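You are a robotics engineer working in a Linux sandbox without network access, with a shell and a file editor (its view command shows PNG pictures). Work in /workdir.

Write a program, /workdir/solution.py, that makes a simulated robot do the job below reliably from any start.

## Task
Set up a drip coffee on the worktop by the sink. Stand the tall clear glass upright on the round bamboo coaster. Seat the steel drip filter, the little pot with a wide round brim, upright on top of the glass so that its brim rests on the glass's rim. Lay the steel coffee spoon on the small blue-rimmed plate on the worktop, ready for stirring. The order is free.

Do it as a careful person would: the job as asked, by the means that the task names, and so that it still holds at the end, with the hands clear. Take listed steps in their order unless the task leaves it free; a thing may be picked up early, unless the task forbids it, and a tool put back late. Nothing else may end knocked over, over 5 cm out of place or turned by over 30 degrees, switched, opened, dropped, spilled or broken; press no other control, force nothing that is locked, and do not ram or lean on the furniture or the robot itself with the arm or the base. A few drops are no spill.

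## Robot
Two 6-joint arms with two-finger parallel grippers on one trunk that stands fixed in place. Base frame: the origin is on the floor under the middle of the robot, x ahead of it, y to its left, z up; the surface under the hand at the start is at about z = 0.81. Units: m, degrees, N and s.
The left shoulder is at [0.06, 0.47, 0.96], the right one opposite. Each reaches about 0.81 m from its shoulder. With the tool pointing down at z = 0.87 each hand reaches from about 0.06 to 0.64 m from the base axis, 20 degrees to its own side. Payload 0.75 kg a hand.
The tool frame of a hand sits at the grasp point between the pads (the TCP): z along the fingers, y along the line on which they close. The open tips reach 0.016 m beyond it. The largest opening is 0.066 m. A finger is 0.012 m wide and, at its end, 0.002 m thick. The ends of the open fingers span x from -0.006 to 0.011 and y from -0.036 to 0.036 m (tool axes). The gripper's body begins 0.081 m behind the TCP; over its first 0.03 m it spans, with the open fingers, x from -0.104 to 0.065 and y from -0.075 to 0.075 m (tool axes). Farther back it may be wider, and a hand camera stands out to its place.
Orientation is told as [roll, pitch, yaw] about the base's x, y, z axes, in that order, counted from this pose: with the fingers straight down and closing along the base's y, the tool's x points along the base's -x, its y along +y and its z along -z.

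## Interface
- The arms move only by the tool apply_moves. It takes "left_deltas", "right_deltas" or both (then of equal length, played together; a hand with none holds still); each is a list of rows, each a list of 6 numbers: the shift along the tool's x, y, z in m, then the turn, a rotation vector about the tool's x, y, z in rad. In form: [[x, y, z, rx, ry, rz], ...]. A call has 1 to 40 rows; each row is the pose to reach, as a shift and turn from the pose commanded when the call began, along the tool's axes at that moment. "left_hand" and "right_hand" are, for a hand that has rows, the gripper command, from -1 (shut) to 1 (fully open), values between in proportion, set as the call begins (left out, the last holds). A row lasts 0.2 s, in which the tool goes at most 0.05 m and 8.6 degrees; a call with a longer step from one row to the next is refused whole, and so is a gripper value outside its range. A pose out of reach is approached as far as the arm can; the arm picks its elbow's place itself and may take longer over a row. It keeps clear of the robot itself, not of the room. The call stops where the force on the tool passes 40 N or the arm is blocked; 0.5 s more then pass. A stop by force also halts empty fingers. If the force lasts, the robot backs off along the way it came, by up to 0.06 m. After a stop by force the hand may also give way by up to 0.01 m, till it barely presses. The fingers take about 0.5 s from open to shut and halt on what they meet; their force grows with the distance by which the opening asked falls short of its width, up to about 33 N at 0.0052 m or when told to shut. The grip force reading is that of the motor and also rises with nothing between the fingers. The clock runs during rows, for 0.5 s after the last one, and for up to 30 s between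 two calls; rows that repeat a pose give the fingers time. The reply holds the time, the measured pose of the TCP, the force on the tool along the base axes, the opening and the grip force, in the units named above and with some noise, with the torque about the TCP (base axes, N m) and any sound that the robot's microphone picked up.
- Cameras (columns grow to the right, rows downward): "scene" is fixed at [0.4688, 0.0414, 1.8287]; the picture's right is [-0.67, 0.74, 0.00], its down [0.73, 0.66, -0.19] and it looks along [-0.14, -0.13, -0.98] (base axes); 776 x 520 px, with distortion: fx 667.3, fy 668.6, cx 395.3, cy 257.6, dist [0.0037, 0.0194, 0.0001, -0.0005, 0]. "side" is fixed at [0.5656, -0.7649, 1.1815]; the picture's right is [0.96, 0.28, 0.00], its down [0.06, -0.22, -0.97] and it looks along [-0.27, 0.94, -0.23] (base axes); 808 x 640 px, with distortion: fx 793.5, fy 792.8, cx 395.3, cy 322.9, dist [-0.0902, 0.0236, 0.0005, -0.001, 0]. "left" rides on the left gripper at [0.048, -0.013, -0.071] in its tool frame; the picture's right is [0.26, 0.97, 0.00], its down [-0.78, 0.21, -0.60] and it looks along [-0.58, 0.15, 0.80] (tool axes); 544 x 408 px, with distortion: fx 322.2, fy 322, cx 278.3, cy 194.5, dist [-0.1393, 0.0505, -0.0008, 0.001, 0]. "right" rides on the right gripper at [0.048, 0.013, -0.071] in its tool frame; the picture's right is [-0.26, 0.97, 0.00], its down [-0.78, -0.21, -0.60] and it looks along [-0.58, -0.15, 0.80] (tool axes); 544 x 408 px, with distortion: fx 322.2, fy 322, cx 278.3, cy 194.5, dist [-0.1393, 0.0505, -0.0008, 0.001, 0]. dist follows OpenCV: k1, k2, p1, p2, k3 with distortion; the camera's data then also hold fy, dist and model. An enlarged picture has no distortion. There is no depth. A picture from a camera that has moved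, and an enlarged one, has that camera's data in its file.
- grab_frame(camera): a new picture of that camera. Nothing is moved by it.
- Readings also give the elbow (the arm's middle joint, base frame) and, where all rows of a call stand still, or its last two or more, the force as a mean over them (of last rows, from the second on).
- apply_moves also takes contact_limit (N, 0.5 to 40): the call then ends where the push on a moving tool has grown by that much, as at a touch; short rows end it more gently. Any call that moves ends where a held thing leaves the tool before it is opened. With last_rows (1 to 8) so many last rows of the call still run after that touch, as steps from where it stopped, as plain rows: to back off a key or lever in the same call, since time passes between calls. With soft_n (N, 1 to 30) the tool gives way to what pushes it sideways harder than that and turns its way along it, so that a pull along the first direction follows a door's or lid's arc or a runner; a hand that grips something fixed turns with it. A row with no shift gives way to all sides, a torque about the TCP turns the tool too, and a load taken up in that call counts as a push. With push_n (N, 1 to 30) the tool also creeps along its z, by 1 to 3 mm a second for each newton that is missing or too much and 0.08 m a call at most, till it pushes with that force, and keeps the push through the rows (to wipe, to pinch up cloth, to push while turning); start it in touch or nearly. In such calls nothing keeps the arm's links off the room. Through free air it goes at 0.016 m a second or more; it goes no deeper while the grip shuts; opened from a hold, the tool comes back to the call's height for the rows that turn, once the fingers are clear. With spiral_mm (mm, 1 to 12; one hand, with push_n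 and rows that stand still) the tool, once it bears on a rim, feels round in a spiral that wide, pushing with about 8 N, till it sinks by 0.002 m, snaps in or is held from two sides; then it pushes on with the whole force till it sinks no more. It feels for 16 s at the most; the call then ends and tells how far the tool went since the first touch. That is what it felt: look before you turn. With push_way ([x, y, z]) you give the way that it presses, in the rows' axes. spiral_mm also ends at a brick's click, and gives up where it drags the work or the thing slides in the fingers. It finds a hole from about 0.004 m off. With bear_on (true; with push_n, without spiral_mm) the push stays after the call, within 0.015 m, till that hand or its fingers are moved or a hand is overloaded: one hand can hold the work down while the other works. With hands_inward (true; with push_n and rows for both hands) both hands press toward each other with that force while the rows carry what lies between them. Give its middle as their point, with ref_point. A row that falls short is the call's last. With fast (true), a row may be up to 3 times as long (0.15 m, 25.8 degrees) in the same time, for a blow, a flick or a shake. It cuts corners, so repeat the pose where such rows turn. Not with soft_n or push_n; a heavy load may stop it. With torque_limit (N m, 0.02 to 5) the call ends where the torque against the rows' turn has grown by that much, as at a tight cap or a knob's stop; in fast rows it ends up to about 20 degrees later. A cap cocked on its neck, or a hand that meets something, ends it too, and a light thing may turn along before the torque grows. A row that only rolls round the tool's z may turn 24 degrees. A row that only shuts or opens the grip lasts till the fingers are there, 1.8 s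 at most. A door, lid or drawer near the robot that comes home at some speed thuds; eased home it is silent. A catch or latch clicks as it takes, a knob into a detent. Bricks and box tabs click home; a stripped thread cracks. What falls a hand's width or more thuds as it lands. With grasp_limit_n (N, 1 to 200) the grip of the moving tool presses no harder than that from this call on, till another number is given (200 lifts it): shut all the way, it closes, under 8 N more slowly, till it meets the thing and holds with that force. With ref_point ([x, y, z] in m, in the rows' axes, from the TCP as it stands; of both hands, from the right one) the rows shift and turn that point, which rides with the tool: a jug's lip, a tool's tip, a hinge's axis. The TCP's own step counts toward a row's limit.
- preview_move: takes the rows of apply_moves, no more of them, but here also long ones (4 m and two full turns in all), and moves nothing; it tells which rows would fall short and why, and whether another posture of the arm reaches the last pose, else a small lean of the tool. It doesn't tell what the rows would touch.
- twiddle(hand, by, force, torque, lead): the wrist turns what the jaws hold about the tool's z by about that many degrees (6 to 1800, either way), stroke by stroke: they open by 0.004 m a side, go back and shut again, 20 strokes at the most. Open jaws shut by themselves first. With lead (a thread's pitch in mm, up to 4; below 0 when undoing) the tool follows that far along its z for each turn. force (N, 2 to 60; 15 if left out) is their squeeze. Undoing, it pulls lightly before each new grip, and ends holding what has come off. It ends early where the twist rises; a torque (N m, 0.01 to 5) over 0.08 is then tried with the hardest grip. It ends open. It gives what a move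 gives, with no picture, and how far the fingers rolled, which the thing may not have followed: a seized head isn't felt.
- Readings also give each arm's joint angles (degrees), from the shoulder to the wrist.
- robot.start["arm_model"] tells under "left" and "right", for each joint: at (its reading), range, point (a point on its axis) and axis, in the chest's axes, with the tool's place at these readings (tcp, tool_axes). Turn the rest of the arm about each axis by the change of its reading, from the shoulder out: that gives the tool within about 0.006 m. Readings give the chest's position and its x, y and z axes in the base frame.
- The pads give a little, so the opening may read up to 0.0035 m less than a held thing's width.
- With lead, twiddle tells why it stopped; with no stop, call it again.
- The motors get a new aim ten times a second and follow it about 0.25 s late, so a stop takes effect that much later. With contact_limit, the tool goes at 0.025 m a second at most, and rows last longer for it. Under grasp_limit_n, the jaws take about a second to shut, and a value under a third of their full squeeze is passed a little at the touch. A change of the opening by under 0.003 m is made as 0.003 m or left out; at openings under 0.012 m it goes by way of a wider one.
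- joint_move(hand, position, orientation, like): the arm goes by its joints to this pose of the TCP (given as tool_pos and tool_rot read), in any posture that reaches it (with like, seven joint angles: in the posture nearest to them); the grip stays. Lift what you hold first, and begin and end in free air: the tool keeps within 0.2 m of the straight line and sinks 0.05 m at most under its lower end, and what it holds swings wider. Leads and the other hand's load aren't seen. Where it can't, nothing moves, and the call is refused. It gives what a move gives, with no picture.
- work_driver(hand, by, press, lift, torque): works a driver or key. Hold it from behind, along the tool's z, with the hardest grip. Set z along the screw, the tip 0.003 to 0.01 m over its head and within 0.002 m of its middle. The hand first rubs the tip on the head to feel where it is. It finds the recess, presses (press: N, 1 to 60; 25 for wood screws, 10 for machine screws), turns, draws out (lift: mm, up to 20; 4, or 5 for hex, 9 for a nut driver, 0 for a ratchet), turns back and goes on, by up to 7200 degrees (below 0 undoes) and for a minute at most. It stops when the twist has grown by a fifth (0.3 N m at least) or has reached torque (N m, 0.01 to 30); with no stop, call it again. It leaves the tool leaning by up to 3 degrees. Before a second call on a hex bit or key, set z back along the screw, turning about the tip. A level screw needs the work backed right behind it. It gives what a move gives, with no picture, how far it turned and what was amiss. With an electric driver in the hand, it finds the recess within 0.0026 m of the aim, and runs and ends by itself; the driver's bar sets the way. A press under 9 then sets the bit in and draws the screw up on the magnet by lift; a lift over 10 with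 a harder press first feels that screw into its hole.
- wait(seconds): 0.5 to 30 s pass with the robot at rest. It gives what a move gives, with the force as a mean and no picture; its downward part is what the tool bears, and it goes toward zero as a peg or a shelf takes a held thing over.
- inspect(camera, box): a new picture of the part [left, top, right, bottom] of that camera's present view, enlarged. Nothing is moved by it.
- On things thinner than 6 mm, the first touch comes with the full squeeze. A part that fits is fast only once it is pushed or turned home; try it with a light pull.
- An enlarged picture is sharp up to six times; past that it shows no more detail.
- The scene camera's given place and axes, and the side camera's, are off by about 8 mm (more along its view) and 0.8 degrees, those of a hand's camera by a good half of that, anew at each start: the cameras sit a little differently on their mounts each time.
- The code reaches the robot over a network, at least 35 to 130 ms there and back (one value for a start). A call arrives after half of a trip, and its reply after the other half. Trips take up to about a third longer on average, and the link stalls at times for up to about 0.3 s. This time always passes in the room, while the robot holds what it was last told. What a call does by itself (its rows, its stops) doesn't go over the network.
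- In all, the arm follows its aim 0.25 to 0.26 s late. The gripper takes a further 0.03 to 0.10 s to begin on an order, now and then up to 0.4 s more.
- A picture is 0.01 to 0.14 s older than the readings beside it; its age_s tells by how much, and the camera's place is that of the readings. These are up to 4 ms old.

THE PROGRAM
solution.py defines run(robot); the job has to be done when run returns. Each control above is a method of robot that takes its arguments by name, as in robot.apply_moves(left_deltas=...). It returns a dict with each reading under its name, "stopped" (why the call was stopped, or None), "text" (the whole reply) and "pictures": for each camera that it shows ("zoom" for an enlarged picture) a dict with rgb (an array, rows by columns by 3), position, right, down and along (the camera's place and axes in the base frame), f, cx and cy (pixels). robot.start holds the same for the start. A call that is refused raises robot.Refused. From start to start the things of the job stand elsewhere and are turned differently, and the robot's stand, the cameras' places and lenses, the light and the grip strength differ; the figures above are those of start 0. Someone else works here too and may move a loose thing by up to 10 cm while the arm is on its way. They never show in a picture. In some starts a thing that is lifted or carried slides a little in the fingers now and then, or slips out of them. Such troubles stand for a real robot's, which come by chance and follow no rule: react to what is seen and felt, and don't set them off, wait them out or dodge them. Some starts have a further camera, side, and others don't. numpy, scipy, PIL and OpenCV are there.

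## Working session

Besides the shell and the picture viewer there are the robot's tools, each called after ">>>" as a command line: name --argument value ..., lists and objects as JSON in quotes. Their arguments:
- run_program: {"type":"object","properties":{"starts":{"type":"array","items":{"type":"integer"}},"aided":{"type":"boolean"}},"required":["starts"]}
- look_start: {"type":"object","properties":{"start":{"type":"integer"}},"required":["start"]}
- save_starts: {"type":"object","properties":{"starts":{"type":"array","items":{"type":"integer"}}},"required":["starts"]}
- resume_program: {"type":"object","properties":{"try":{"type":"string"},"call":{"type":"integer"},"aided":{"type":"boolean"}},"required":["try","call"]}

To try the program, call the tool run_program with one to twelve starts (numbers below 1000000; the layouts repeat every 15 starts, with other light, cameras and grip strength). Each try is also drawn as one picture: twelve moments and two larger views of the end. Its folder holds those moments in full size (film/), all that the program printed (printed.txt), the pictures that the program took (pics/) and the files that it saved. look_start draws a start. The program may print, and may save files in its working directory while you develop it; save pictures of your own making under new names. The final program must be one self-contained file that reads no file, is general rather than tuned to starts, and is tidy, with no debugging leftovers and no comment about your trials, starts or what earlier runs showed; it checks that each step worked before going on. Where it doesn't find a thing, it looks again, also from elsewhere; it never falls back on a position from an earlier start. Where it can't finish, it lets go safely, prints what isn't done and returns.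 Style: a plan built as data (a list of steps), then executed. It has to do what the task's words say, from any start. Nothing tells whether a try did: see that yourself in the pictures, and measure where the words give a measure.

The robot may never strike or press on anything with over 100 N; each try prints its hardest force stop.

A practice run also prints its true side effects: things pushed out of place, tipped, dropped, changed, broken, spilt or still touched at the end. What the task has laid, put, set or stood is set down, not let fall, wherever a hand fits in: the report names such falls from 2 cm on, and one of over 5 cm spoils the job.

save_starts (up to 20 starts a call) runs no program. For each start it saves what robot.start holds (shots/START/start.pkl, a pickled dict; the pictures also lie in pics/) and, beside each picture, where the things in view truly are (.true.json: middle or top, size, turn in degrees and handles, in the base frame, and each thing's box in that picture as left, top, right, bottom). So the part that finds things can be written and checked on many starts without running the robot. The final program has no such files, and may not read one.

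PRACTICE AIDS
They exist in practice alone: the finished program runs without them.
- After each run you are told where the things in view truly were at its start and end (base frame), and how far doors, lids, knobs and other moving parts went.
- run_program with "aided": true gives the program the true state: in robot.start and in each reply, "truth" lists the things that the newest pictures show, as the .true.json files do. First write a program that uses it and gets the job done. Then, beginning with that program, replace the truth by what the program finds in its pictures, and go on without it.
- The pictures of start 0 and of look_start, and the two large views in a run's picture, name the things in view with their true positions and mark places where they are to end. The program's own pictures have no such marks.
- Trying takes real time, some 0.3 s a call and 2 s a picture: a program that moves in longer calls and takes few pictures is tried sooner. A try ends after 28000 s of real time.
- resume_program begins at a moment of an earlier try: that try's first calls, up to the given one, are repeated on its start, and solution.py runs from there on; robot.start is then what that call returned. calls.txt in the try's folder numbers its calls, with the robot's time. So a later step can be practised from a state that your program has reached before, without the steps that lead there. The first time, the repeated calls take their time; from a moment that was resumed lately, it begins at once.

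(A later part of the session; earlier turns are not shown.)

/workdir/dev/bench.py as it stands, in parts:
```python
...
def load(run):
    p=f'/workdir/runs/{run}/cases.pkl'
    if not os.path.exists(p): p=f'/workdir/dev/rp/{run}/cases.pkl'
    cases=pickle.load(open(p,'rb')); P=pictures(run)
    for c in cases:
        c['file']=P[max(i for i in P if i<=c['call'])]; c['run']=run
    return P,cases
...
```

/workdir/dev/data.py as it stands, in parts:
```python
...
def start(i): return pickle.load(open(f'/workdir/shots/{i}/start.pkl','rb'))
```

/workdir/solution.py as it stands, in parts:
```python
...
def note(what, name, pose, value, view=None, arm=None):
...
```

```bash
cd /workdir; cat src/p1_vision.py
```

```text
"""Set up a drip coffee: glass on the coaster, spoon on the plate, filter on the glass.

The scene camera finds the things and maps the grain of the worktop. The hand cameras
find their own true pose on that map, and the pose of what the fingers hold, so that the
errors of the arm's readings drop out. All poses are 4 x 4 matrices; units are m and rad.
"""
import copy
import itertools
from collections import Counter, namedtuple
from contextlib import suppress

import cv2
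import numpy as np
from scipy.optimize import least_squares
from scipy.spatial.transform import Rotation

Step = namedtuple("Step", "thing onto")
PLAN = [Step("glass", "coaster"), Step("spoon", "plate"), Step("filter", "glass")]

TOP = 0.81
AREA = np.array([[0.22, -0.45], [0.78, 0.55]])
DEG = np.pi / 180


class Setback(Exception):
    """A step did not go as planned and has to begin anew."""


# ---------------------------------------------------------------- geometry

def frame(position=(0, 0, 0), turn=(0, 0, 0)):
    """Pose(s) from position(s) and rotation vector(s)."""
    position, turn = np.broadcast_arrays(np.asarray(position, float), np.asarray(turn, float))
    pose = np.zeros(position.shape[:-1] + (4, 4))
    pose[..., :3, :3] = Rotation.from_rotvec(turn.reshape(-1, 3).copy()).as_matrix().reshape(turn.shape + (3,))
    pose[..., :3, 3] = position
    pose[..., 3, 3] = 1
    return pose


def apply(pose, points):
    return points @ np.swapaxes(pose[..., :3, :3], -1, -2) + pose[..., None, :3, 3]


def turn_of(pose):
    return Rotation.from_matrix(pose[:3, :3]).as_rotvec()


def yaw_of(pose):
    return np.arctan2(pose[1, 0], pose[0, 0])


def lean_of(pose):
    return np.arccos(np.clip(pose[2, 2], -1, 1))


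def gap(a, b):
    """Horizontal distance of two poses."""
    return np.linalg.norm(a[:2, 3] - b[:2, 3])


def facing(eye, aim):
    """The pose of a hand camera at `eye` that looks at `aim`."""
    along = (aim - eye) / np.linalg.norm(aim - eye)
    right = np.array([-along[1], along[0], 0]) / np.hypot(*along[:2])
    pose = frame(eye)
    pose[:3, :3] = np.column_stack([right, np.cross(along, right), along])
    return pose


def circle(radius, z, count=48):
    angle = np.linspace(0, 2 * np.pi, count, endpoint=False)
    return np.c_[radius * np.cos(angle), radius * np.sin(angle), np.full(count, z)]


def ring(radius, z, count=48):
    """Points of a level circle, each with its tangent."""
    points = circle(radius, z, count)
    return np.c_[points, -points[:, 1] / radius, points[:, 0] / radius, np.zeros(count)]


def line(a, b, count):
    """Points of a straight edge, each with its tangent."""
    a, b = np.array(a, float), np.array(b, float)
    return np.c_[np.linspace(a, b, count), np.tile((b - a) / np.linalg.norm(b - a), (count, 1))]


# ---------------------------------------------------------------- shapes

class Round:
    """A turned thing, with its origin in the middle of its foot."""

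    def __init__(self, radius, height, rings, wall=None):
        self.radius, self.height, self.rings, self.wall = radius, height, rings, wall

    def wall_radius(self, z):
        (r0, z0), (r1, z1) = self.wall
        return r0 + (r1 - r0) * (z - z0) / (z1 - z0)

    def outline(self, eye):
        """The edges that a camera at `eye` sees, as points with tangents."""
        edges = np.vstack([ring(*r) for r in self.rings])
        if self.wall is None:
            return edges
        (r0, z0), (r1, z1) = self.wall
        edges = edges[(edges[:, 2] > z1 - 0.002) | ~self.hides(eye, edges[:, :3])]
        side = self.wall_radius(eye[2]) / max(np.hypot(*eye[:2]), 1e-6)
        if side < 0.9:
            for angle in np.arctan2(eye[1], eye[0]) + np.array([-1, 1]) * np.arccos(side):
                way = np.array([np.cos(angle), np.sin(angle)])
                edges = np.vstack([edges, line([*r0 * way, z0], [*r1 * way, z1], 28)[2:-1]])
        return edges

    def hides(self, eye, points):
        """Which points lie behind the wall, seen from `eye`."""
        z = np.linspace(self.wall[0][1], self.wall[1][1], 16)
        share = (z - points[:, 2:]) / (eye[2] - points[:, 2:])
        crossing = points[:, None, :2] + share[..., None] * (eye[:2] - points[:, None, :2])
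        return ((np.linalg.norm(crossing, axis=2) < self.wall_radius(z)) & (share > 0)).any(1)


class Pinched:
    """A turned thing held by its wall, as the hand's camera sees it: the fingers hide half of its rim."""

    def __init__(self, shape):
        self.shape = shape

    def outline(self, eye):
        edges = self.shape.outline(eye)
        return edges[(edges[:, 0] < 0.004) | (edges[:, 2] < self.shape.height - 0.002)]


class Spoon:
    """An arched flat handle and an oval bowl; the origin lies under the middle, x runs to the bowl."""

    radius, height = 0.075, 0.01
    handle = np.array([[-0.075, 0.0035, 0.002], [-0.053, 0.0044, 0.006],
                       [0.028, 0.0023, 0.010], [0.044, 0.0022, 0.006]])

    def outline(self, eye):
        bowl = ring(1.0, 0.0, 20) * [0.015, 0.011, 1, 1, 0.73, 1] + [0.06, 0, 0.0055, 0, 0, 0]
        edges = [bowl, line(self.handle[0] * [1, -0.5, 1], self.handle[0] * [1, 0.5, 1], 4)]
        for side in ([1, 1, 1], [1, -1, 1]):
            for a, b, count in zip(self.handle, self.handle[1:], (5, 14, 4)):
                edges.append(line(a * side, b * side, count))
        return np.vstack(edges)


class Fingers:
    """The two wedge-shaped fingers in the tool frame, at a given opening."""

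    tip = np.array([0.003, 0, 0.016])
    NEAR, FAR = 11.7 * DEG, 19.4 * DEG

    def __init__(self, opening):
        self.half = opening / 2

    def corners(self, back, side):
        """Corners of a finger's cross-section `back` behind its tip."""
        inner, outer = self.half + 0.093 * back, self.half + 0.002 + 0.417 * back
        near, far = 0.008 + np.tan(self.NEAR) * back, -0.0017 - np.tan(self.FAR) * back
        return np.array([[x, side * y, 0.016 - back] for x in (near, far) for y in (outer, inner)])

    def outline(self, eye):
        edges = []
        for side in (-1, 1):
            tip, root = self.corners(0, side), self.corners(0.028, side)
            edges += [line(tip[0], root[0], 14), line(tip[3], root[3], 14), line(tip[1], tip[3], 8)]
        return np.vstack(edges)


SHAPES = {
    "plate": Round(0.08, 0.023, [(0.0797, 0.022), (0.0775, 0.022), (0.074, 0.021)]),
    "coaster": Round(0.047, 0.006, [(0.0467, 0.005), (0.044, 0.006), (0.0417, 0.006), (0.025, 0.006)]),
    "filter": Round(0.046, 0.066, [(0.0338, 0.066), (0.0318, 0.066), (0.0457, 0.006)],
                    wall=[(0.030, 0.006), (0.0338, 0.066)]),
    "glass": Round(0.0375, 0.115, [(0.0373, 0.1145), (0.0362, 0.115), (0.035, 0.1145), (0.027, 0.0)],
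                   wall=[(0.027, 0.0), (0.0375, 0.115)]),
    "spoon": Spoon(),
}
SEAT = {"glass": 0.006, "filter": 0.111, "spoon": 0.02}


# ---------------------------------------------------------------- pictures

def is_wood(rgb):
    r, g, b = np.moveaxis(rgb, -1, 0)
    return (r > 1.15 * g) & (r > 1.2 * b) & (r > 40) & (g - b < 0.6 * (r - b) + 4)


def is_pale(rgb):
    return (rgb.min(-1) > 0.7 * rgb.max(-1)) & (rgb.max(-1) > 90)


def is_yellow(rgb):
    r, g, b = np.moveaxis(rgb, -1, 0)
    return (r > 100) & (g > 0.65 * r) & (g < 1.05 * r) & (g - b > 0.12 * r)


class View:
    """A picture with the pose of its camera: as the robot told it, and as far as it is truly known."""

    def __init__(self, picture):
        self.rgb = picture["rgb"].astype(np.float32)
        u, _, v = np.linalg.svd(np.array([picture["right"], picture["down"], picture["along"]], float).T)
        self.pose = frame(picture["position"])
        self.pose[:3, :3] = u @ v
        self.told = self.pose
        self.focal = np.array([picture["f"], picture.get("fy", picture["f"])], float)
        self.centre = np.array([picture["cx"], picture["cy"]], float)
        self.dist = np.array(picture.get("dist", np.zeros(5)), float)
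        self.clear = np.ones(self.rgb.shape[:2], np.float32)
        self.edge_maps = {}

    def placed(self, pose):
        view = copy.copy(self)
        view.pose = pose
        return view

    def project(self, points):
        local = (points - self.pose[:3, 3]) @ self.pose[:3, :3]
        depth = np.maximum(local[..., 2], np.hypot(local[..., 0], local[..., 1]) / 3 + 1e-6)
        x, y = local[..., 0] / depth, local[..., 1] / depth
        k1, k2, p1, p2, k3 = self.dist
        r2 = x * x + y * y
        gain = 1 + r2 * (k1 + r2 * (k2 + r2 * k3))
        bent = [x * gain + 2 * p1 * x * y + p2 * (r2 + 2 * x * x), y * gain + 2 * p2 * x * y + p1 * (r2 + 2 * y * y)]
        return np.stack(bent, -1) * self.focal + self.centre

    def sample(self, image, points):
        """Values of an image at a 2-D array of points in space; zero outside of it."""
        return cv2.remap(image, self.project(points).astype(np.float32), None, cv2.INTER_LINEAR)

    def cover(self, points, margin=7):
        """Leave out the part of the picture that these points span."""
        hull = cv2.convexHull(np.round(self.project(points)).astype(np.int32))
        self.clear, self.edge_maps = self.clear.copy(), {}
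        cv2.fillConvexPoly(self.clear, hull, 0)
        cv2.polylines(self.clear, [hull], True, 0, margin)

    def uncovered(self):
        view = copy.copy(self)
        view.clear, view.edge_maps = np.ones_like(self.clear), {}
        return view

    def contour(self, name, pose):
        return apply(pose, SHAPES[name].outline(self.eye(pose))[:, :3])

    def without(self, things):
        """The view with some things left out."""
        view = copy.copy(self)
        for name, pose in things.items():
            view.cover(self.contour(name, pose))
        return view

    def edges(self, blur):
        """Per pixel, the direction of the edge (as a doubled angle) times its distinctness."""
        if blur not in self.edge_maps:
            if blur:
                self.edge_maps[blur] = cv2.GaussianBlur(self.edges(0), (0, 0), blur)
            else:
                smooth = cv2.GaussianBlur(self.rgb, (0, 0), 0.8)
                gx, gy = cv2.Sobel(smooth, -1, 1, 0) / 8, cv2.Sobel(smooth, -1, 0, 1) / 8
                power = (gx * gx + gy * gy).sum(2) + 1e-6
                weight = self.clear / (power + 12 * np.sqrt(power))
                self.edge_maps[0] = np.dstack([(gx * gx - gy * gy).sum(2) * weight, (2 * gx * gy).sum(2) * weight])
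        return self.edge_maps[blur]

    def eye(self, pose):
        """The camera's place in the frame of a thing."""
        return (np.linalg.inv(pose) @ self.pose)[:3, 3]

    def agreement(self, edges, poses, blur=0):
        """How well the edges match the picture (-1 to 1) at each of some poses of like direction."""
        points = apply(poses[0], edges[:, :3])
        along = self.project(points + 1e-4 * edges[:, 3:] @ poses[0, :3, :3].T) - self.project(points)
        angle = 2 * np.arctan2(along[:, 1], along[:, 0])
        across = -np.c_[np.cos(angle), np.sin(angle)]
        parts = np.array_split(poses, len(poses) // 8000 + 1)
        return np.concatenate([(self.sample(self.edges(blur), apply(part, edges[:, :3])) * across).sum(2).mean(1)
                               for part in parts])

    def fit(self, shape, pose, spread, pivot=(0, 0, 0), draws=400):
        """The pose near `pose` at which the shape's edges match best, and how well they do.

        `spread` is how far to search: along, then about, the thing's axes at `pivot`.
        Of poses that match alike, the nearer one wins.
        """
        random = np.random.default_rng(0)
        base, back = pose @ frame(pivot), frame(-np.asarray(pivot, float))
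        mean, cover = np.zeros(6), np.diag(np.square(spread))
        for _ in range(14):
            steps = np.vstack([mean, random.multivariate_normal(mean, cover, draws, method="eigh")])
            poses = base @ frame(steps[:, :3], steps[:, 3:]) @ back
            edges = shape.outline(self.eye(poses[0]))
            scatter = np.median(self.project(apply(poses[:40], edges[::5, :3])).std(0))
            blur = max(b for b in (0, 1, 2, 4, 8) if b <= scatter / 2.5)
            doubt = 0.003 * np.square(steps / (np.array(spread) + 1e-6)).sum(1)
            best = steps[np.argsort(doubt - self.agreement(edges, poses, blur))[:draws // 16]]
            cover = 0.8 * np.cov(best.T) + 0.2 * cover
            mean = best.mean(0)
        pose = base @ frame(mean[:3], mean[3:]) @ back
        in_sight = self.sample(self.clear, apply(pose, edges[:, :3])[None]).mean()
        return pose, self.agreement(edges, pose[None])[0] / max(in_sight, 0.4)

    def fit_standing(self, name, pose, reach):
        """As `fit`, for a thing that stands level at a known height."""
        return self.fit(SHAPES[name], pose, [reach, reach, 0, 0, 0, 12 * reach if name == "spoon" else 0], draws=240)

    def colours(self, pose, radius, z):
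        return self.sample(self.rgb, apply(pose, circle(radius, z))[None])[0]


def grid(cell, z=TOP):
    """Points over the working area, rows along x and columns along y."""
    x, y = np.meshgrid(*(np.arange(low, high - 1e-9, cell) for low, high in AREA.T), indexing="ij")
    return np.dstack([x, y, np.full_like(x, z)])


def likeness(view, name, pose):
    """How well the colours at a pose suit the thing, from 0 to 1."""
    raised = pose[2, 3] > TOP + 0.003
    if name == "coaster":
        return is_yellow(view.colours(pose, 0.038, 0.006)).mean()
    if name == "plate":
        band, inside = view.colours(pose, 0.0757, 0.0215), view.colours(pose, 0.064, 0.015)
        blueness = np.diff(band[:, [0, 2]]) - np.diff(inside[:, [0, 2]])
        return is_pale(inside).mean() * (blueness > 8).mean()
    if name == "filter":
        brim, inside = view.colours(pose, 0.041, 0.006), view.colours(pose, 0.02, 0.066)
        return min(1, 2 * is_pale(brim).mean()) * min(1, 4 * (inside.max(1) < 150).mean())
    if name == "glass" and raised:
        wall = view.colours(pose, 0.031, 0.06)
        return min(1, 4 * ((wall.max(1) < 140) & ~is_yellow(wall) & ~is_wood(wall)).mean())
    if name == "glass":
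        inside, outside = (view.colours(pose, radius, 0.115) for radius in (0.031, 0.043))
        dim = (inside.max(1) < 140) & (inside[:, 1] < inside[:, 0] + 15)
        return min(1, 1.5 * (dim & (inside[:, 0] < outside[:, 0])).mean())
    if raised:
        return 1
    along = np.linspace([-0.07, 0, 0.005], [0.07, 0, 0.008], 30)
    steel, left, right = (view.sample(view.rgb, apply(pose, along + [0, y, 0])[None])[0] for y in (0, 0.016, -0.016))
    tint = [(c[:, 1] + 5) / (c[:, 0] + 5) for c in (steel, left, right)]
    return (tint[0] > np.minimum(tint[1], tint[2]) + 0.08).mean()


def candidates(view, name, places, blur=1, count=8):
    """Rough poses of a thing at some of the given places, the likeliest first."""
    shape, found = SHAPES[name], []
    yaws = np.arange(0, 360, 4) * DEG if name == "spoon" else [0.0]
    edges = shape.outline(None)[::2] if name == "spoon" else ring(*shape.rings[0], 32)
    for yaw in yaws:
        poses = np.tile(frame(turn=(0, 0, yaw)), (len(places) + 1, 1, 1))
        poses[:, :3, 3] = np.vstack([places.mean(0), places])
        scores = view.agreement(edges, poses, blur)
        found += [(scores[i], poses[i]) for i in np.argsort(-scores)[:max(3, 600 // len(yaws))]]
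    kept = []
    for _, pose in sorted(found, key=lambda item: -item[0]):
        if len(kept) < count and all(gap(pose, other) > 0.012 or pose[:3, 0] @ other[:3, 0] < 0.9 for other in kept):
            kept.append(pose)
    return kept


def find(view, name):
    """The best pose of a thing anywhere on the worktop, with a measure of confidence."""
    places = grid(0.003).reshape(-1, 3)
    if name == "spoon":
        flat = view.sample(view.rgb, grid(0.001, TOP + 0.006))
        tint = np.minimum((flat[..., 1] + 5) / (flat[..., 0] + 5), 1)
        ridge = cv2.morphologyEx(cv2.GaussianBlur(tint, (0, 0), 1.2), cv2.MORPH_TOPHAT, np.ones((13, 13)))
        places = grid(0.002).reshape(-1, 3)[np.argsort(-ridge[::2, ::2].ravel())[:900]]
    fits = [view.fit_standing(name, rough, 0.003) for rough in candidates(view, name, places)]
    return max(((pose, score * likeness(view, name, pose)) for pose, score in fits), key=lambda fit: fit[1])


def find_near(view, name, pose, reach):
    """The best pose of a thing on another, within reach of a pose, with a measure of confidence.

    The coaster's rings look much like the rim of the glass, so for the glass the given pose is favoured.
    """
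    steps = np.arange(-reach, reach, 0.002)
    places = pose[:3, 3] + [[x, y, 0] for x, y in itertools.product(steps, steps)]
    fits = [view.fit_standing(name, rough, 0.002) for rough in [pose, *candidates(view, name, places, 2, 5)]]
    fits = [(found, score * likeness(view, name, found)) for found, score in fits]
    return max(fits, key=lambda fit: fit[1] * (2 if name == "glass" and gap(fit[0], pose) < 0.007 else 1))


class Grain:
    """A map of the worktop's wood grain, on which a hand camera finds its own pose."""

    CELL, PATCH = 0.001, 14

    def __init__(self):
        self.points = grid(self.CELL)
        self.map = np.zeros(self.points.shape[:2], np.float32)

    def pattern(self, view):
        """The view's fine grain, laid flat, and where it shows wood."""
        flat = view.sample(view.rgb, self.points)
        wood = is_wood(cv2.GaussianBlur(flat, (0, 0), 1)) & (view.sample(view.clear, self.points) > 0.99)
        wood = cv2.erode(wood.astype(np.float32), np.ones((5, 5)))

        def smooth(image, across, along):
            weight = cv2.GaussianBlur(wood, (0, 0), sigmaX=across, sigmaY=along) + 1e-4
            return cv2.GaussianBlur(image * wood, (0, 0), sigmaX=across, sigmaY=along) / weight

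        grey = flat @ np.array([0.5, 0.4, 0.1], np.float32)
        detail = smooth(grey, 0.8, 0.8) - smooth(grey, 3, 3)
        detail -= 0.8 * smooth(detail, 0.3, 5)
        return np.clip(detail / np.sqrt(smooth(detail * detail, 6, 6) + 0.05), -2, 2) * wood, wood

    def learn(self, view):
        pattern, wood = self.pattern(view)
        self.map = np.where(wood > 0, pattern, self.map)

    def matches(self, view, search):
        """Points where patches of the view seem to lie, and where the map has them."""
        pattern, wood = self.pattern(view)
        half, (rows, columns) = self.PATCH, pattern.shape
        pairs = []
        for i, j in itertools.product(range(half, rows - half, half), range(half, columns - half, half)):
            window = np.s_[i - half:i + half + 1, j - half:j + half + 1]
            if wood[window].mean() < 0.7:
                continue
            top, left = max(0, i - half - search), max(0, j - half - search)
            region = self.map[top:i + half + search + 1, left:j + half + search + 1]
            match = cv2.matchTemplate(region, pattern[window], cv2.TM_CCORR)
            _, peak, _, (b, a) = cv2.minMaxLoc(match)
            inside = 0 < a < match.shape[0] - 1 and 0 < b < match.shape[1] - 1
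            if inside and peak > 0.25 * np.square(pattern[window]).sum():
                fine = [(p - r) / (2 * (p - 2 * q + r) - 1e-9) for p, q, r in (match[a - 1:a + 2, b], match[a, b - 1:b + 2])]
                pairs.append([self.points[i, j], self.points[top + a + half, left + b + half] + self.CELL * np.r_[fine, 0]])
        return np.array(pairs).reshape(-1, 2, 3)

    def locate(self, view, leeway):
        """The view at its true pose, or None where the wood that it shows gives no likely one.

        `leeway` is how far off, along and about its axes, the view's present pose may well be.
        """
        expected, step = view.pose, np.zeros(6)
        for search, tolerance in ((45, 0.008), (6, 0.004)):
            pairs = self.matches(view, search)
            if len(pairs) < 15:
                return None
            seen, mapped = apply(np.linalg.inv(view.pose), pairs[:, 0]), pairs[:, 1].copy()
            rays = seen[:, :2] / seen[:, 2:]
            found, _, _, agreeing = cv2.solvePnPRansac(mapped, rays, np.eye(3), None, iterationsCount=1500,
                                                       reprojectionError=tolerance, flags=cv2.SOLVEPNP_AP3P)
            if not found or len(agreeing) < 12:
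                return None
            rays, mapped = rays[agreeing[:, 0]], mapped[agreeing[:, 0]]

            def misfit(step):
                local = apply(np.linalg.inv(expected @ frame(step[:3], step[3:])), mapped)
                misses = (local[:, :2] / local[:, 2:] - rays).ravel()
                return np.r_[misses / (1 + (misses / 0.002) ** 2) ** 0.25, 0.005 * step / leeway]

            step = least_squares(misfit, step, x_scale=0.01).x
            view = view.placed(expected @ frame(step[:3], step[3:]))
        return view if len(agreeing) > 200 or np.linalg.norm(step / leeway) < 4 else None
```

```bash
cd /workdir; cat src/p2_arm.py; cat src/dev_tail.py; cat dev/summ.py
```

```text
# ---------------------------------------------------------------- arms

DOWN = frame(turn=(0, np.pi, 0))
WIDE = 0.066
SAFE_HEIGHT = 1.04


def about(axis, angles):
    return frame(turn=np.multiply.outer(angles, np.eye(3)["xyz".index(axis)]))


def lifted(pose, height):
    return frame((0, 0, height)) @ pose


def backed(tool, distance):
    return tool @ frame((0, 0, -distance))


def between(a, b, spacing=0.015):
    """Poses along the straight way from a to b, without a."""
    shift, turn = b[:3, 3] - a[:3, 3], turn_of(b @ np.linalg.inv(a))
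    count = int(max(np.linalg.norm(shift) / spacing, np.linalg.norm(turn) / 0.1)) + 1
    share = np.arange(1, count + 1)[:, None] / count
    poses = frame(turn=share * turn) @ a
    poses[:, :3, 3] = a[:3, 3] + share * shift
    return list(poses)


class Arm:
    """One arm: its kinematics, its friction, and how its readings differ from the truth."""

    def __init__(self, robot, side):
        self.robot, self.side = robot, side
        self.take_readings(robot.start)
        model = robot.start["arm_model"][side]
        shoulder, elbow, wrist = np.array(model["point"])[[1, 3, 5]]
        self.shoulder = shoulder + robot.start["chest position"]
        self.upper, self.fore = np.linalg.norm(elbow - shoulder), np.linalg.norm(wrist - elbow)
        self.hand = np.linalg.norm(np.array(model["tcp"]) - wrist)
        self.outward = np.sign(shoulder[1])
        self.shift, self.twist, self.located_at = np.zeros(3), frame(), frame()
        self.way, self.offset, self.stiction = np.zeros(6), np.zeros(6), np.zeros(6)
        self.command = self.command_for(self.joints(self.reading))
        self.mount = self.told_mount = np.linalg.inv(self.reading) @ View(robot.start["pictures"][side]).told
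        self.mounted = False
        self.home = frame((0.29, 0.54 * self.outward, 1.09)) @ DOWN

    def take_readings(self, reply):
        turn = Rotation.from_euler("xyz", reply[self.side + "_tool_rot"], degrees=True).as_rotvec()
        self.reading = frame(reply[self.side + "_tool_pos"], turn) @ DOWN
        self.opening = reply[self.side + "_opening"]

    def tool(self):
        """Where the tool truly is."""
        pose = self.twist @ self.reading
        pose[:3, 3] = self.reading[:3, 3] + self.shift
        return pose

    def as_read(self, poses):
        readings = self.twist.T @ poses
        readings[..., :3, 3] = poses[..., :3, 3] - self.shift
        return readings

    def wrist(self, poses):
        return poses[..., :3, 3] - self.hand * poses[..., :3, 2] - self.shoulder

    def slack(self, poses):
        """How much farther than to these true poses the arm could stretch."""
        return self.upper + self.fore - 0.005 - np.linalg.norm(self.wrist(self.as_read(poses)), axis=-1)

    def joints(self, poses, slack=0.0):
        """Joint angles for poses as read; what leaves less slack is drawn in level toward the shoulder."""
        x, y, z = np.moveaxis(self.wrist(poses), -1, 0)
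        longest = self.upper + self.fore - 0.005 - slack
        out = np.minimum(np.hypot(x, y), np.sqrt(np.maximum(longest ** 2 - z * z, 0)))
        elbow = np.arccos(np.clip((out * out + z * z - self.upper ** 2 - self.fore ** 2)
                                  / (2 * self.upper * self.fore), -1, 1))
        pitch = np.arctan2(out, z) - np.arctan2(self.fore * np.sin(elbow), self.upper + self.fore * np.cos(elbow))
        swing = np.arctan2(y, x)
        rest = np.swapaxes(about("z", swing) @ about("y", pitch + elbow), -1, -2) @ poses
        return np.stack([swing, pitch, elbow, np.arctan2(rest[..., 1, 2], rest[..., 0, 2]),
                         np.arccos(np.clip(rest[..., 2, 2], -1, 1)), np.arctan2(rest[..., 2, 1], -rest[..., 2, 0])], -1)

    def pose_at(self, joints):
        pose = frame(self.shoulder)
        for axis, angle, length in zip("zyyzyz", np.moveaxis(joints, -1, 0), (0, self.upper, self.fore, 0, 0, self.hand)):
            pose = pose @ about(axis, angle) @ frame((0, 0, length))
        return pose

    def skeleton(self, poses):
        """Points along the arm from the tool to the elbow."""
        swing, pitch = np.moveaxis(self.joints(poses)[..., :2], -1, 0)
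        elbow = self.shoulder + self.upper * (about("z", swing) @ about("y", pitch))[..., :3, 2]
        tool, wrist = poses[..., :3, 3], self.shoulder + self.wrist(poses)
        return np.stack([tool, (tool + wrist) / 2, wrist, (wrist + elbow) / 2, elbow], -2)

    def strain(self, poses):
        """A cost that grows toward the ends of the arm's reach and of its joints' ranges.

        Near full stretch the joints' friction reads as a large force, which would stop the arm.
        """
        slack, joints = self.slack(poses), self.joints(self.as_read(poses)) / DEG
        cost = (np.maximum(0.075 - slack, 0) / 0.025) ** 2 + (np.maximum(slack - 0.36, 0) / 0.04) ** 2
        cost += 0.4 * (joints[..., 3] / 60) ** 2 + 0.3 * (joints[..., 5] / 90) ** 2
        free = (slack > 0) & (np.abs(joints[..., 3]) < 100) & (np.abs(joints[..., 5]) < 160)
        return np.where(free & (joints[..., 4] > 15) & (joints[..., 4] < 120), cost, np.inf)

    def command_for(self, joints):
        """The pose to command so that the joints, against their sag and friction, come to these angles."""
        lever = self.upper * np.sin(joints[1]) + self.fore * np.sin(joints[1] + joints[2])
        sag = np.array([0, 3.5 * lever - 0.3, 0.35, 0, 0.15, 0]) * DEG + self.offset
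        friction = np.array([0.16, 1.4 * lever + 0.35, 0.5, 0.12, 0.2, 0.14]) * DEG + self.stiction
        return self.pose_at(joints - sag + self.way * friction)

    def send(self, commands, **options):
        """Play commanded poses as rows; a stop ends the step."""
        for first in range(0, len(commands), 40):
            part = commands[first:first + 40]
            steps = np.linalg.inv(self.command) @ np.array(part)
            rows = [[*map(float, step[:3, 3]), *map(float, turn_of(step))] for step in steps]
            reply = self.robot.apply_moves(**{self.side + "_deltas": rows}, **options)
            self.take_readings(reply)
            self.command = part[-1]
            if reply["stopped"]:
                self.way, self.offset, self.command = np.zeros(6), np.zeros(6), self.reading
                raise Setback(f"the {self.side} arm {reply['stopped']}")

    def glide(self, poses, pace=0.03, touching=False, opening=None):
        """Go through true poses, leading each joint by its friction; `pace` is the length of a row."""
        knots = self.joints(np.array([self.reading, *self.as_read(np.array(poses))]))
        fine = np.vstack([knots[:1]] + [np.linspace(a, b, 9)[1:] for a, b in zip(knots, knots[1:])])
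        shifts = np.linalg.norm(np.diff(self.pose_at(fine)[:, :3, 3], axis=0), axis=1)
        effort = np.cumsum(np.r_[0, np.maximum(shifts, 0.25 * np.abs(np.diff(fine, axis=0)).max(1))]) / pace
        count = int(1.3 * effort[-1]) + 1
        share = np.arange(1, count + 1) / count
        eased = share - 0.7 * np.sin(2 * np.pi * share) / (2 * np.pi)
        path = np.column_stack([np.interp(eased * effort[-1], effort, column) for column in fine.T])
        commands, reached, former_way = [self.command], knots[0], self.way
        for joints in path:
            moving = np.abs(joints - reached) > 0.06 * DEG
            self.way, reached = np.where(moving, np.sign(joints - reached), self.way), np.where(moving, joints, reached)
            commands += between(commands[-1], self.command_for(reached), 0.048)
        options = {} if opening is None else {self.side + "_hand": 2 * opening / WIDE - 1}
        self.send(commands[1:] + commands[-1:], **options)
        if not touching:
            self.learn(self.joints(self.reading) - reached, former_way, np.ptp(knots, axis=0).max() < 10 * DEG)

    def learn(self, error, former_way, near):
        """Put a joint's error down to its sag or, where it turned back on a short way, half to its friction."""
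        turned_back = near * (self.way * former_way < 0)
        self.offset += 0.8 * error * (1 - turned_back / 2)
        self.stiction = np.clip(self.stiction - 0.4 * error * turned_back * self.way, -0.4 * DEG, 0.6 * DEG)

    def go_straight(self, pose, pace=0.015, touching=False):
        self.glide(between(self.tool(), pose), pace, touching)

    def miss(self, pose):
        return np.linalg.norm(self.tool()[:3, 3] - pose[:3, 3])

    def settle(self, pose, tolerance=0.001):
        """Close in on a true pose in free air."""
        for _ in range(4):
            if self.miss(pose) < tolerance and np.linalg.norm(turn_of(self.tool() @ np.linalg.inv(pose))) < 1.2 * DEG:
                break
            self.go_straight(pose)

    def grip(self, opening):
        self.send([self.command] * 5, **{self.side + "_hand": 2 * opening / WIDE - 1})

    def overhead(self, pose):
        """The pose at a safe height over another, as near as the arm reaches."""
        high = lifted(pose, max(0, SAFE_HEIGHT - pose[2, 3]))
        return self.pose_at(self.joints(high, min(0.045, self.slack(pose))))

    def travel(self, pose, opening=WIDE):
        """Go to a pose with the empty hand, by way of a safe height."""
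        self.glide([self.overhead(self.tool()), self.overhead(pose), pose], opening=opening)

    def fit_mount(self, view):
        """Find how the camera sits on the hand from where it sees the fingers."""
        view, fingers = view.placed(self.mount), Fingers(self.opening)
        rough = [view.fit(fingers, frame(depth * self.mount[:3, 2]), [0.004, 0.004, 0.003, 0, 0, 0], draws=1200)[0]
                 for depth in np.linspace(-0.014, 0.014, 5)]
        pose, score = max((view.fit(fingers, pose, [0.0007, 0.0007, 0.0015, 0, 0, 0.008]) for pose in rough),
                          key=lambda fit: fit[1])
        if score > 0.5:
            self.mount, self.mounted = np.linalg.inv(pose) @ self.mount, True

    def hide_fingers(self, view):
        for side in (-1, 1):
            corners = np.vstack([Fingers(self.opening).corners(back, side) for back in np.linspace(0, 0.07, 8)])
            view.cover(apply(self.tool(), corners))

    def look(self, grain):
        """A picture of the hand's camera; where it shows the wood, the hand's true pose is updated."""
        view = View(self.robot.grab_frame(camera=self.side)["pictures"][self.side])
        self.reading = view.told @ np.linalg.inv(self.told_mount)
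        if not self.mounted:
            self.fit_mount(view)
        view = view.placed(self.tool() @ self.mount)
        self.hide_fingers(view)
        since = np.linalg.inv(self.located_at) @ self.reading
        moved = min(np.linalg.norm(since[:3, 3]) + 0.1 * np.linalg.norm(turn_of(since)), 0.7)
        located = grain.locate(view, np.repeat([0.001 + 0.025 * moved, (0.3 + 6 * moved) * DEG], 3))
        if located is None:
            return view
        tool = located.pose @ np.linalg.inv(self.mount)
        self.shift, self.located_at = tool[:3, 3] - self.reading[:3, 3], self.reading
        self.twist = frame(turn=turn_of(tool @ np.linalg.inv(self.reading)))
        return located


# ---- development only
import pickle as _pk, os as _os, time as _time, traceback as _tb
_S = {"log": [], "truth": {}, "n": 0, "clock": 0}
_N = {'tall glass': 'glass', 'bamboo coaster': 'coaster', 'drip coffee filter': 'filter', 'coffee spoon': 'spoon', 'small plate': 'plate'}


class _Spy:
    def __init__(self, robot):
        self._r, self.start, self.Refused = robot, robot.start, robot.Refused
        self._keep("start", {}, robot.start)

    def _keep(self, name, k, r):
        _S["log"].append((name, k, {a: b for a, b in r.items() if a != "pictures"}))
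        _S["clock"] = r.get("clock", _S["clock"])
        for t in r.get("truth", []):
            if t["name"] in _N and t["centre"][1] > -0.45:
                n = _N[t["name"]]
                old = _S["truth"].get(n)
                if old and n != _S.get("held") and np.linalg.norm(np.subtract(old[0]["centre"], t["centre"])) > 0.004:
                    print("   >> MOVED", n, "call", len(_S["log"]) - 1, name, old[0]["centre"], "->", t["centre"], "tilt", t["tilt"], "last seen at call", old[1] - 1)
                _S["truth"][n] = (t, len(_S["log"]))
        if r.get("stopped") or "sound" in r.get("text", "") or "heard" in r.get("text", ""):
            print("   !! call", len(_S["log"]) - 1, name, [l[:150] for l in r["text"].split("\n") if not l.startswith(("left", "right", "chest", "truth", "clock"))], _S.get("held"), _S["truth"].get(_S.get("held"), [{}])[0].get("centre"))

    def __getattr__(self, name):
        def call(**k):
            r = getattr(self._r, name)(**k)
            self._keep(name, k, r)
            return r
        return call


def note(what, name, pose, value, view=None, arm=None):
    t, at = _S["truth"].get(name, (None, 0))
    up = pose[:3, 2]
    np.set_printoptions(suppress=True, linewidth=200)
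    if what == "at grasp":
        _S["held"] = name
    if what in ("still", "found"):
        _S["held"] = None
    mid = pose[:3, 3] + up * SHAPES[name].height / 2
    s = f"[{len(_S['log']) - 1:3d} {_S['clock']:5.1f}s] {what:11s} {name:7s} {np.round(mid * 1000, 1)} lean {np.round(up[:2] / DEG, 1)} v={np.round(value, 4)}"
    if t is not None and len(_S["log"]) - at < 1:
        s += f" | -true {np.round((mid - t['centre']) * 1000, 1)} tilt {t['tilt']}"
    if arm is not None:
        s += f" | sh {np.round(arm.shift * 1000, 1)} tw {np.round(turn_of(arm.twist) / DEG, 1)}"
    if view is not None:
        job = _S.get("job")
        _S.setdefault("cases", []).append(dict(what=what, name=name, pose=pose, value=value, call=len(_S["log"]) - 1, view_pose=view.pose,
            clear=np.packbits(view.clear > 0.5), truth=t if len(_S["log"]) - at < 1 else None, things=dict(job.things),
            tool=arm.tool() if arm else None, opening=arm.opening if arm else None, side=arm.side if arm else None,
            held=job.held() if job.load else None, load_tool=job.load.arm.tool() if job.load else None))
        _S["n"] += 1
        im = np.clip(view.rgb[..., ::-1] * (0.6 + 0.4 * view.clear[..., None]), 0, 255).astype(np.uint8).copy()
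        for u in view.project(apply(pose, SHAPES[name].outline(view.eye(pose))[:, :3])):
            if np.abs(u).max() < 3000:
                cv2.circle(im, tuple(np.round(u * 8).astype(int)), 8, (0, 255, 255), -1, cv2.LINE_AA, 3)
        _os.makedirs("dbg", exist_ok=True)
        cv2.imwrite(f"dbg/{len(_S['log']) - 1:03d}_{what.replace(' ', '')}_{name}.jpg", im)
    print(s)
    u = {"glass": "coaster", "filter": "glass", "spoon": "plate"}.get(name)
    if what in ("down", "still") and t is not None and u in _S["truth"] and (what, name) != _S.get("last") and (what == "down" or _S.get("last") == ("down", name)):
        print("PLACED", what, name[:2], np.round(np.subtract(t["centre"], _S["truth"][u][0]["centre"]) * 1000).astype(int), "t%d" % t["tilt"])
        _S["last"] = (what, name)


_run = run
_init = Job.__init__


def _job_init(self, robot):
    _S["job"] = self
    _init(self, robot)


Job.__init__ = _job_init


def run(robot):
    try:
        _run(_Spy(robot))
    except Exception:
        _tb.print_exc()
        print(_tb.format_exc())
    print("." * 2500)
    _pk.dump(_S.get("cases", []), open("cases.pkl", "wb"))
import sys,glob,re,pickle,numpy as np,os
np.set_printoptions(suppress=True,linewidth=220,precision=1)
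ALL={}
for d in sorted(glob.glob(f'/workdir/runs/{sys.argv[1]}_start*'),key=lambda d:int(d.split('start')[1])):
    L=open(d+'/printed.txt').read().split('\n'); print('==',os.path.basename(d), 'calls',open(d+'/calls.txt').read().split('\n')[-2][:12], '|', ' '.join(l.split(':')[1] for l in L if ' on the ' in l and 'done' in l))
    for i,l in enumerate(L):
        if re.search('Setback|MOVED|!!|not to be|Error|Traceback',l):
            if 'Setback' in l and 'arm stopped' not in l: print('    ',re.sub(' +',' ',L[i-1].split('| sh')[0]))
            print('    ',l[:230])
    if not os.path.exists(d+'/cases.pkl'): continue
    C=pickle.load(open(d+'/cases.pkl','rb')); sc={}
    for c in C: sc.setdefault((c['what'],c['name']),[]).append(float(np.ravel(c['value'])[0]))
    if '-s' in sys.argv: print('     min scores',' '.join(f"{w.split()[0][:4]}-{n[:2]} {min(v):.2f}" for (w,n),v in sc.items()))
    sl=[f"{c['name'][:2]}@{c['call']}:{c['value'][2]*1000:.0f}" for c in C if c['what']=='held' and abs(c['value'][2])>0.004]
    if sl: print('     slides',sl)
    T=[l for l in L if l.startswith('PLACED still')]
    if T: print('     '+' | '.join(l[13:] for l in T))
    for k,v in sc.items(): ALL.setdefault(k,[]).append((round(min(v),2),int(d.split('start')[1])))
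print(' | '.join(f"{w[:4]}-{n[:2]} "+' '.join(f'{a}({b})' for a,b in sorted(v)[:2]) for (w,n),v in ALL.items()))
```

```bash
cd /workdir; ls shots | head -50; python3 - <<'E'
import json,glob,pickle
for d in sorted(glob.glob('/workdir/shots/*'),key=lambda d:int(d.split('/')[-1])):
    f=glob.glob(d+'/pics/*scene.true.json')+glob.glob(d+'/*scene.true.json')
    if not f: continue
    t=json.load(open(f[0]))
    if isinstance(t,dict): t=t.get('things',t)
    s=pickle.load(open(d+'/start.pkl','rb'))
    print(d.split('/')[-1],[ (x['name'][:8],x['centre'][2]) for x in t if x['name'] in('bamboo coaster','tall glass')], s['chest position'], list(s['pictures']))
E
```

```text
0
1
10
11
12
13
14
15
16
17
18
19
2
20
21
22
23
24
25
26
27
28
29
3
30
31
32
33
34
35
36
37
38
39
4
40
41
42
43
44
45
46
47
48
49
5
50
51
52
53
0 [('tall gla', 0.868), ('bamboo c', 0.813)] [-0.0, -0.0002, 0.96] ['scene', 'right', 'left', 'side']
1 [('tall gla', 0.868), ('bamboo c', 0.813)] [-0.0001, -0.0, 0.96] ['scene', 'right', 'left', 'side']
2 [('tall gla', 0.868), ('bamboo c', 0.813)] [-0.0, 0.0, 0.96] ['scene', 'right', 'left', 'side']
3 [('tall gla', 0.868), ('bamboo c', 0.813)] [0.0001, 0.0001, 0.9598] ['scene', 'right', 'left', 'side']
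4 [('tall gla', 0.868), ('bamboo c', 0.813)] [-0.0001, 0.0, 0.9599] ['scene', 'right', 'left', 'side']
5 [('tall gla', 0.868), ('bamboo c', 0.813)] [0.0001, 0.0001, 0.9601] ['scene', 'right', 'left', 'side']
6 [('tall gla', 0.868), ('bamboo c', 0.813)] [0.0001, 0.0, 0.9599] ['scene', 'right', 'left', 'side']
7 [('tall gla', 0.868), ('bamboo c', 0.813)] [0.0001, 0.0, 0.9599] ['scene', 'right', 'left', 'side']
8 [('tall gla', 0.868), ('bamboo c', 0.813)] [0.0, -0.0002, 0.9599] ['scene', 'right', 'left', 'side']
9 [('tall gla', 0.868), ('bamboo c', 0.813)] [-0.0001, -0.0002, 0.96] ['scene', 'right', 'left', 'side']
10 [('tall gla', 0.868), ('bamboo c', 0.813)] [0.0001, 0.0, 0.9601] ['scene', 'right', 'left', 'side']
11 [('tall gla', 0.868), ('bamboo c', 0.813)] [-0.0, 0.0001, 0.96] ['scene', 'right', 'left', 'side']
12 [('tall gla', 0.868), ('bamboo c', 0.813)] [0.0001, 0.0, 0.96] ['scene', 'right', 'left', 'side']
13 [('tall gla', 0.868), ('bamboo c', 0.813)] [-0.0, -0.0, 0.96] ['scene', 'right', 'left', 'side']
14 [('tall gla', 0.868), ('bamboo c', 0.813)] [0.0, 0.0, 0.9601] ['scene', 'right', 'left', 'side']
15 [('tall gla', 0.868), ('bamboo c', 0.813)] [-0.0001, 0.0002, 0.9601] ['scene', 'right', 'left', 'side']
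16 [('tall gla', 0.868), ('bamboo c', 0.813)] [-0.0, 0.0, 0.96] ['scene', 'right', 'left', 'side']
17 [('tall gla', 0.868), ('bamboo c', 0.813)] [-0.0002, -0.0, 0.96] ['scene', 'right', 'left', 'side']
18 [('tall gla', 0.868), ('bamboo c', 0.813)] [0.0001, -0.0, 0.9601] ['scene', 'right', 'left', 'side']
19 [('tall gla', 0.868), ('bamboo c', 0.813)] [0.0002, -0.0, 0.9599] ['scene', 'right', 'left', 'side']
20 [('tall gla', 0.868), ('bamboo c', 0.813)] [0.0001, -0.0, 0.9601] ['scene', 'right', 'left', 'side']
21 [('tall gla', 0.868), ('bamboo c', 0.813)] [-0.0001, -0.0001, 0.96] ['scene', 'right', 'left', 'side']
22 [('tall gla', 0.868), ('bamboo c', 0.813)] [0.0001, 0.0001, 0.9601] ['scene', 'right', 'left', 'side']
23 [('tall gla', 0.868), ('bamboo c', 0.813)] [0.0001, 0.0001, 0.9601] ['scene', 'right', 'left', 'side']
24 [('tall gla', 0.868), ('bamboo c', 0.813)] [-0.0, 0.0, 0.9602] ['scene', 'right', 'left', 'side']
25 [('tall gla', 0.868), ('bamboo c', 0.813)] [-0.0, 0.0, 0.96] ['scene', 'right', 'left', 'side']
26 [('tall gla', 0.868), ('bamboo c', 0.813)] [-0.0, 0.0, 0.9601] ['scene', 'right', 'left', 'side']
27 [('tall gla', 0.868), ('bamboo c', 0.813)] [-0.0002, 0.0001, 0.9599] ['scene', 'right', 'left', 'side']
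28 [('tall gla', 0.868), ('bamboo c', 0.813)] [-0.0001, 0.0001, 0.9599] ['scene', 'right', 'left', 'side']
29 [('tall gla', 0.868), ('bamboo c', 0.813)] [-0.0001, -0.0, 0.9599] ['scene', 'right', 'left', 'side']
30 [('tall gla', 0.868), ('bamboo c', 0.813)] [0.0001, -0.0001, 0.9599] ['scene', 'right', 'left', 'side']
31 [('tall gla', 0.868), ('bamboo c', 0.813)] [-0.0, -0.0001, 0.9601] ['scene', 'right', 'left', 'side']
32 [('tall gla', 0.868), ('bamboo c', 0.813)] [-0.0, -0.0, 0.9601] ['scene', 'right', 'left', 'side']
33 [('tall gla', 0.868), ('bamboo c', 0.813)] [-0.0002, 0.0, 0.9601] ['scene', 'right', 'left', 'side']
34 [('tall gla', 0.868), ('bamboo c', 0.813)] [-0.0001, -0.0, 0.9598] ['scene', 'right', 'left', 'side']
35 [('tall gla', 0.868), ('bamboo c', 0.813)] [0.0001, -0.0, 0.9601] ['scene', 'right', 'left', 'side']
36 [('tall gla', 0.868), ('bamboo c', 0.813)] [0.0002, -0.0, 0.9601] ['scene', 'right', 'left', 'side']
37 [('tall gla', 0.868), ('bamboo c', 0.813)] [0.0, 0.0, 0.9599] ['scene', 'right', 'left', 'side']
38 [('tall gla', 0.868), ('bamboo c', 0.813)] [-0.0002, -0.0001, 0.9599] ['scene', 'right', 'left', 'side']
39 [('tall gla', 0.868), ('bamboo c', 0.813)] [0.0003, 0.0001, 0.9599] ['scene', 'right', 'left', 'side']
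40 [('tall gla', 0.868), ('bamboo c', 0.813)] [0.0001, 0.0001, 0.9599] ['scene', 'right', 'left', 'side']
41 [('tall gla', 0.868), ('bamboo c', 0.813)] [-0.0, 0.0, 0.9599] ['scene', 'right', 'left', 'side']
42 [('tall gla', 0.868), ('bamboo c', 0.813)] [-0.0002, 0.0001, 0.9599] ['scene', 'right', 'left', 'side']
43 [('tall gla', 0.868), ('bamboo c', 0.813)] [-0.0001, -0.0001, 0.96] ['scene', 'right', 'left', 'side']
44 [('tall gla', 0.868), ('bamboo c', 0.813)] [0.0, 0.0001, 0.9601] ['scene', 'right', 'left', 'side']
45 [('tall gla', 0.868), ('bamboo c', 0.813)] [0.0002, 0.0, 0.9601] ['scene', 'right', 'left', 'side']
46 [('tall gla', 0.868), ('bamboo c', 0.813)] [-0.0, 0.0001, 0.9601] ['scene', 'right', 'left', 'side']
47 [('tall gla', 0.868), ('bamboo c', 0.813)] [0.0, -0.0001, 0.9598] ['scene', 'right', 'left', 'side']
48 [('tall gla', 0.868), ('bamboo c', 0.813)] [-0.0001, -0.0, 0.96] ['scene', 'right', 'left', 'side']
49 [('tall gla', 0.868), ('bamboo c', 0.813)] [-0.0002, 0.0001, 0.9601] ['scene', 'right', 'left', 'side']
50 [('tall gla', 0.868), ('bamboo c', 0.813)] [0.0, -0.0002, 0.96] ['scene', 'right', 'left', 'side']
51 [('tall gla', 0.868), ('bamboo c', 0.813)] [-0.0001, 0.0001, 0.96] ['scene', 'right', 'left', 'side']
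52 [('tall gla', 0.868), ('bamboo c', 0.813)] [0.0001, 0.0, 0.9601] ['scene', 'right', 'left', 'side']
53 [('tall gla', 0.868), ('bamboo c', 0.813)] [-0.0, -0.0, 0.96] ['scene', 'right', 'left', 'side']
54 [('tall gla', 0.868), ('bamboo c', 0.813)] [0.0002, 0.0002, 0.96] ['scene', 'right', 'left', 'side']
55 [('tall gla', 0.868), ('bamboo c', 0.813)] [0.0001, 0.0, 0.96] ['scene', 'right', 'left', 'side']
56 [('tall gla', 0.868), ('bamboo c', 0.813)] [0.0001, 0.0001, 0.9599] ['scene', 'right', 'left', 'side']
57 [('tall gla', 0.868), ('bamboo c', 0.813)] [0.0, -0.0001, 0.96] ['scene', 'right', 'left', 'side']
58 [('tall gla', 0.868), ('bamboo c', 0.813)] [-0.0001, -0.0001, 0.96] ['scene', 'right', 'left', 'side']
59 [('tall gla', 0.868), ('bamboo c', 0.813)] [-0.0001, 0.0002, 0.9601] ['scene', 'right', 'left', 'side']
```

```bash
cd /workdir; grep -c "" runs/*/printed.txt | wc -l; grep -H "Setback" runs/01[2-5]*/printed.txt | cut -c1-150; ls runs/015_start57; cat runs/015_start57/calls.txt | tail -3
```

```text
71
runs/012_start15/printed.txt:Setback: the glass is not where it was seen
runs/012_start15/printed.txt:Setback: the glass is not where it was seen
runs/012_start27/printed.txt:Setback: the spoon is not where it was seen
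runs/012_start28/printed.txt:Setback: the spoon is not where it was seen
runs/013_start30/printed.txt:Setback: the glass is sliding out of the fingers
runs/013_start30/printed.txt:Setback: the right arm stopped in row 7 (right hand): the held thing left the tool; the commanded pose is now the measure
runs/013_start31/printed.txt:Setback: the glass is not where it was seen
runs/013_start33/printed.txt:Setback: the glass is not where it was seen
runs/013_start36/printed.txt:Setback: the glass is not where it was seen
runs/013_start36/printed.txt:Setback: the spoon is not in the fingers
runs/013_start36/printed.txt:Setback: the spoon is not in the fingers
runs/013_start39/printed.txt:Setback: the filter is sliding out of the fingers
runs/013_start41/printed.txt:Setback: the glass is not where it was seen
runs/013_start43/printed.txt:Setback: the glass is sliding out of the fingers
runs/013_start43/printed.txt:Setback: the glass is not where it was seen
runs/013_start44/printed.txt:Setback: the glass is not where it was seen
runs/013_start44/printed.txt:Setback: the glass is sliding out of the fingers
runs/013_start44/printed.txt:Setback: the left arm stopped in row 1 (left hand): the force on the tool passed its limit at 60 N (the readings are from
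runs/014_start48/printed.txt:Setback: the glass is not where it was seen
runs/014_start55/printed.txt:Setback: the spoon is not where it was seen
runs/015_start57/printed.txt:Setback: the coaster is not where it was seen
runs/015_start67/printed.txt:Setback: the glass is not where it was seen
calls.txt
cases.pkl
dbg
film
film.png
pics
printed.txt
solution.py
129 236.2 s grab_frame
130 236.3 s inspect
131 237.2 s inspect
```

```bash
cd /workdir; cat > src/final.sh <<'E'
#!/bin/sh
cd /workdir/src; cat p1_vision.py p2_arm.py p3_job.py | grep -v '^ *note(' > ../solution.py; cp ../solution.py ../dev/final.py
E
sh src/final.sh; python3 -m py_compile solution.py && wc solution.py; python3 -m pyflakes solution.py 2>&1 | head; awk 'length>120{print FILENAME": "FNR": "length}' solution.py; grep -n "#" solution.py
```

```text
 1163  6950 57041 solution.py
python3.13: No module named pyflakes
solution.py: 431: 125
solution.py: 432: 124
solution.py: 549: 122
solution.py: 969: 121
29:# ---------------------------------------------------------------- geometry
88:# ---------------------------------------------------------------- shapes
184:# ---------------------------------------------------------------- pictures
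463:# ---------------------------------------------------------------- arms
676:# ---------------------------------------------------------------- choosing a grasp
835:# ---------------------------------------------------------------- the job
856:    # ------------------------------------------------------------ looking
976:    # ------------------------------------------------------------ handling
```

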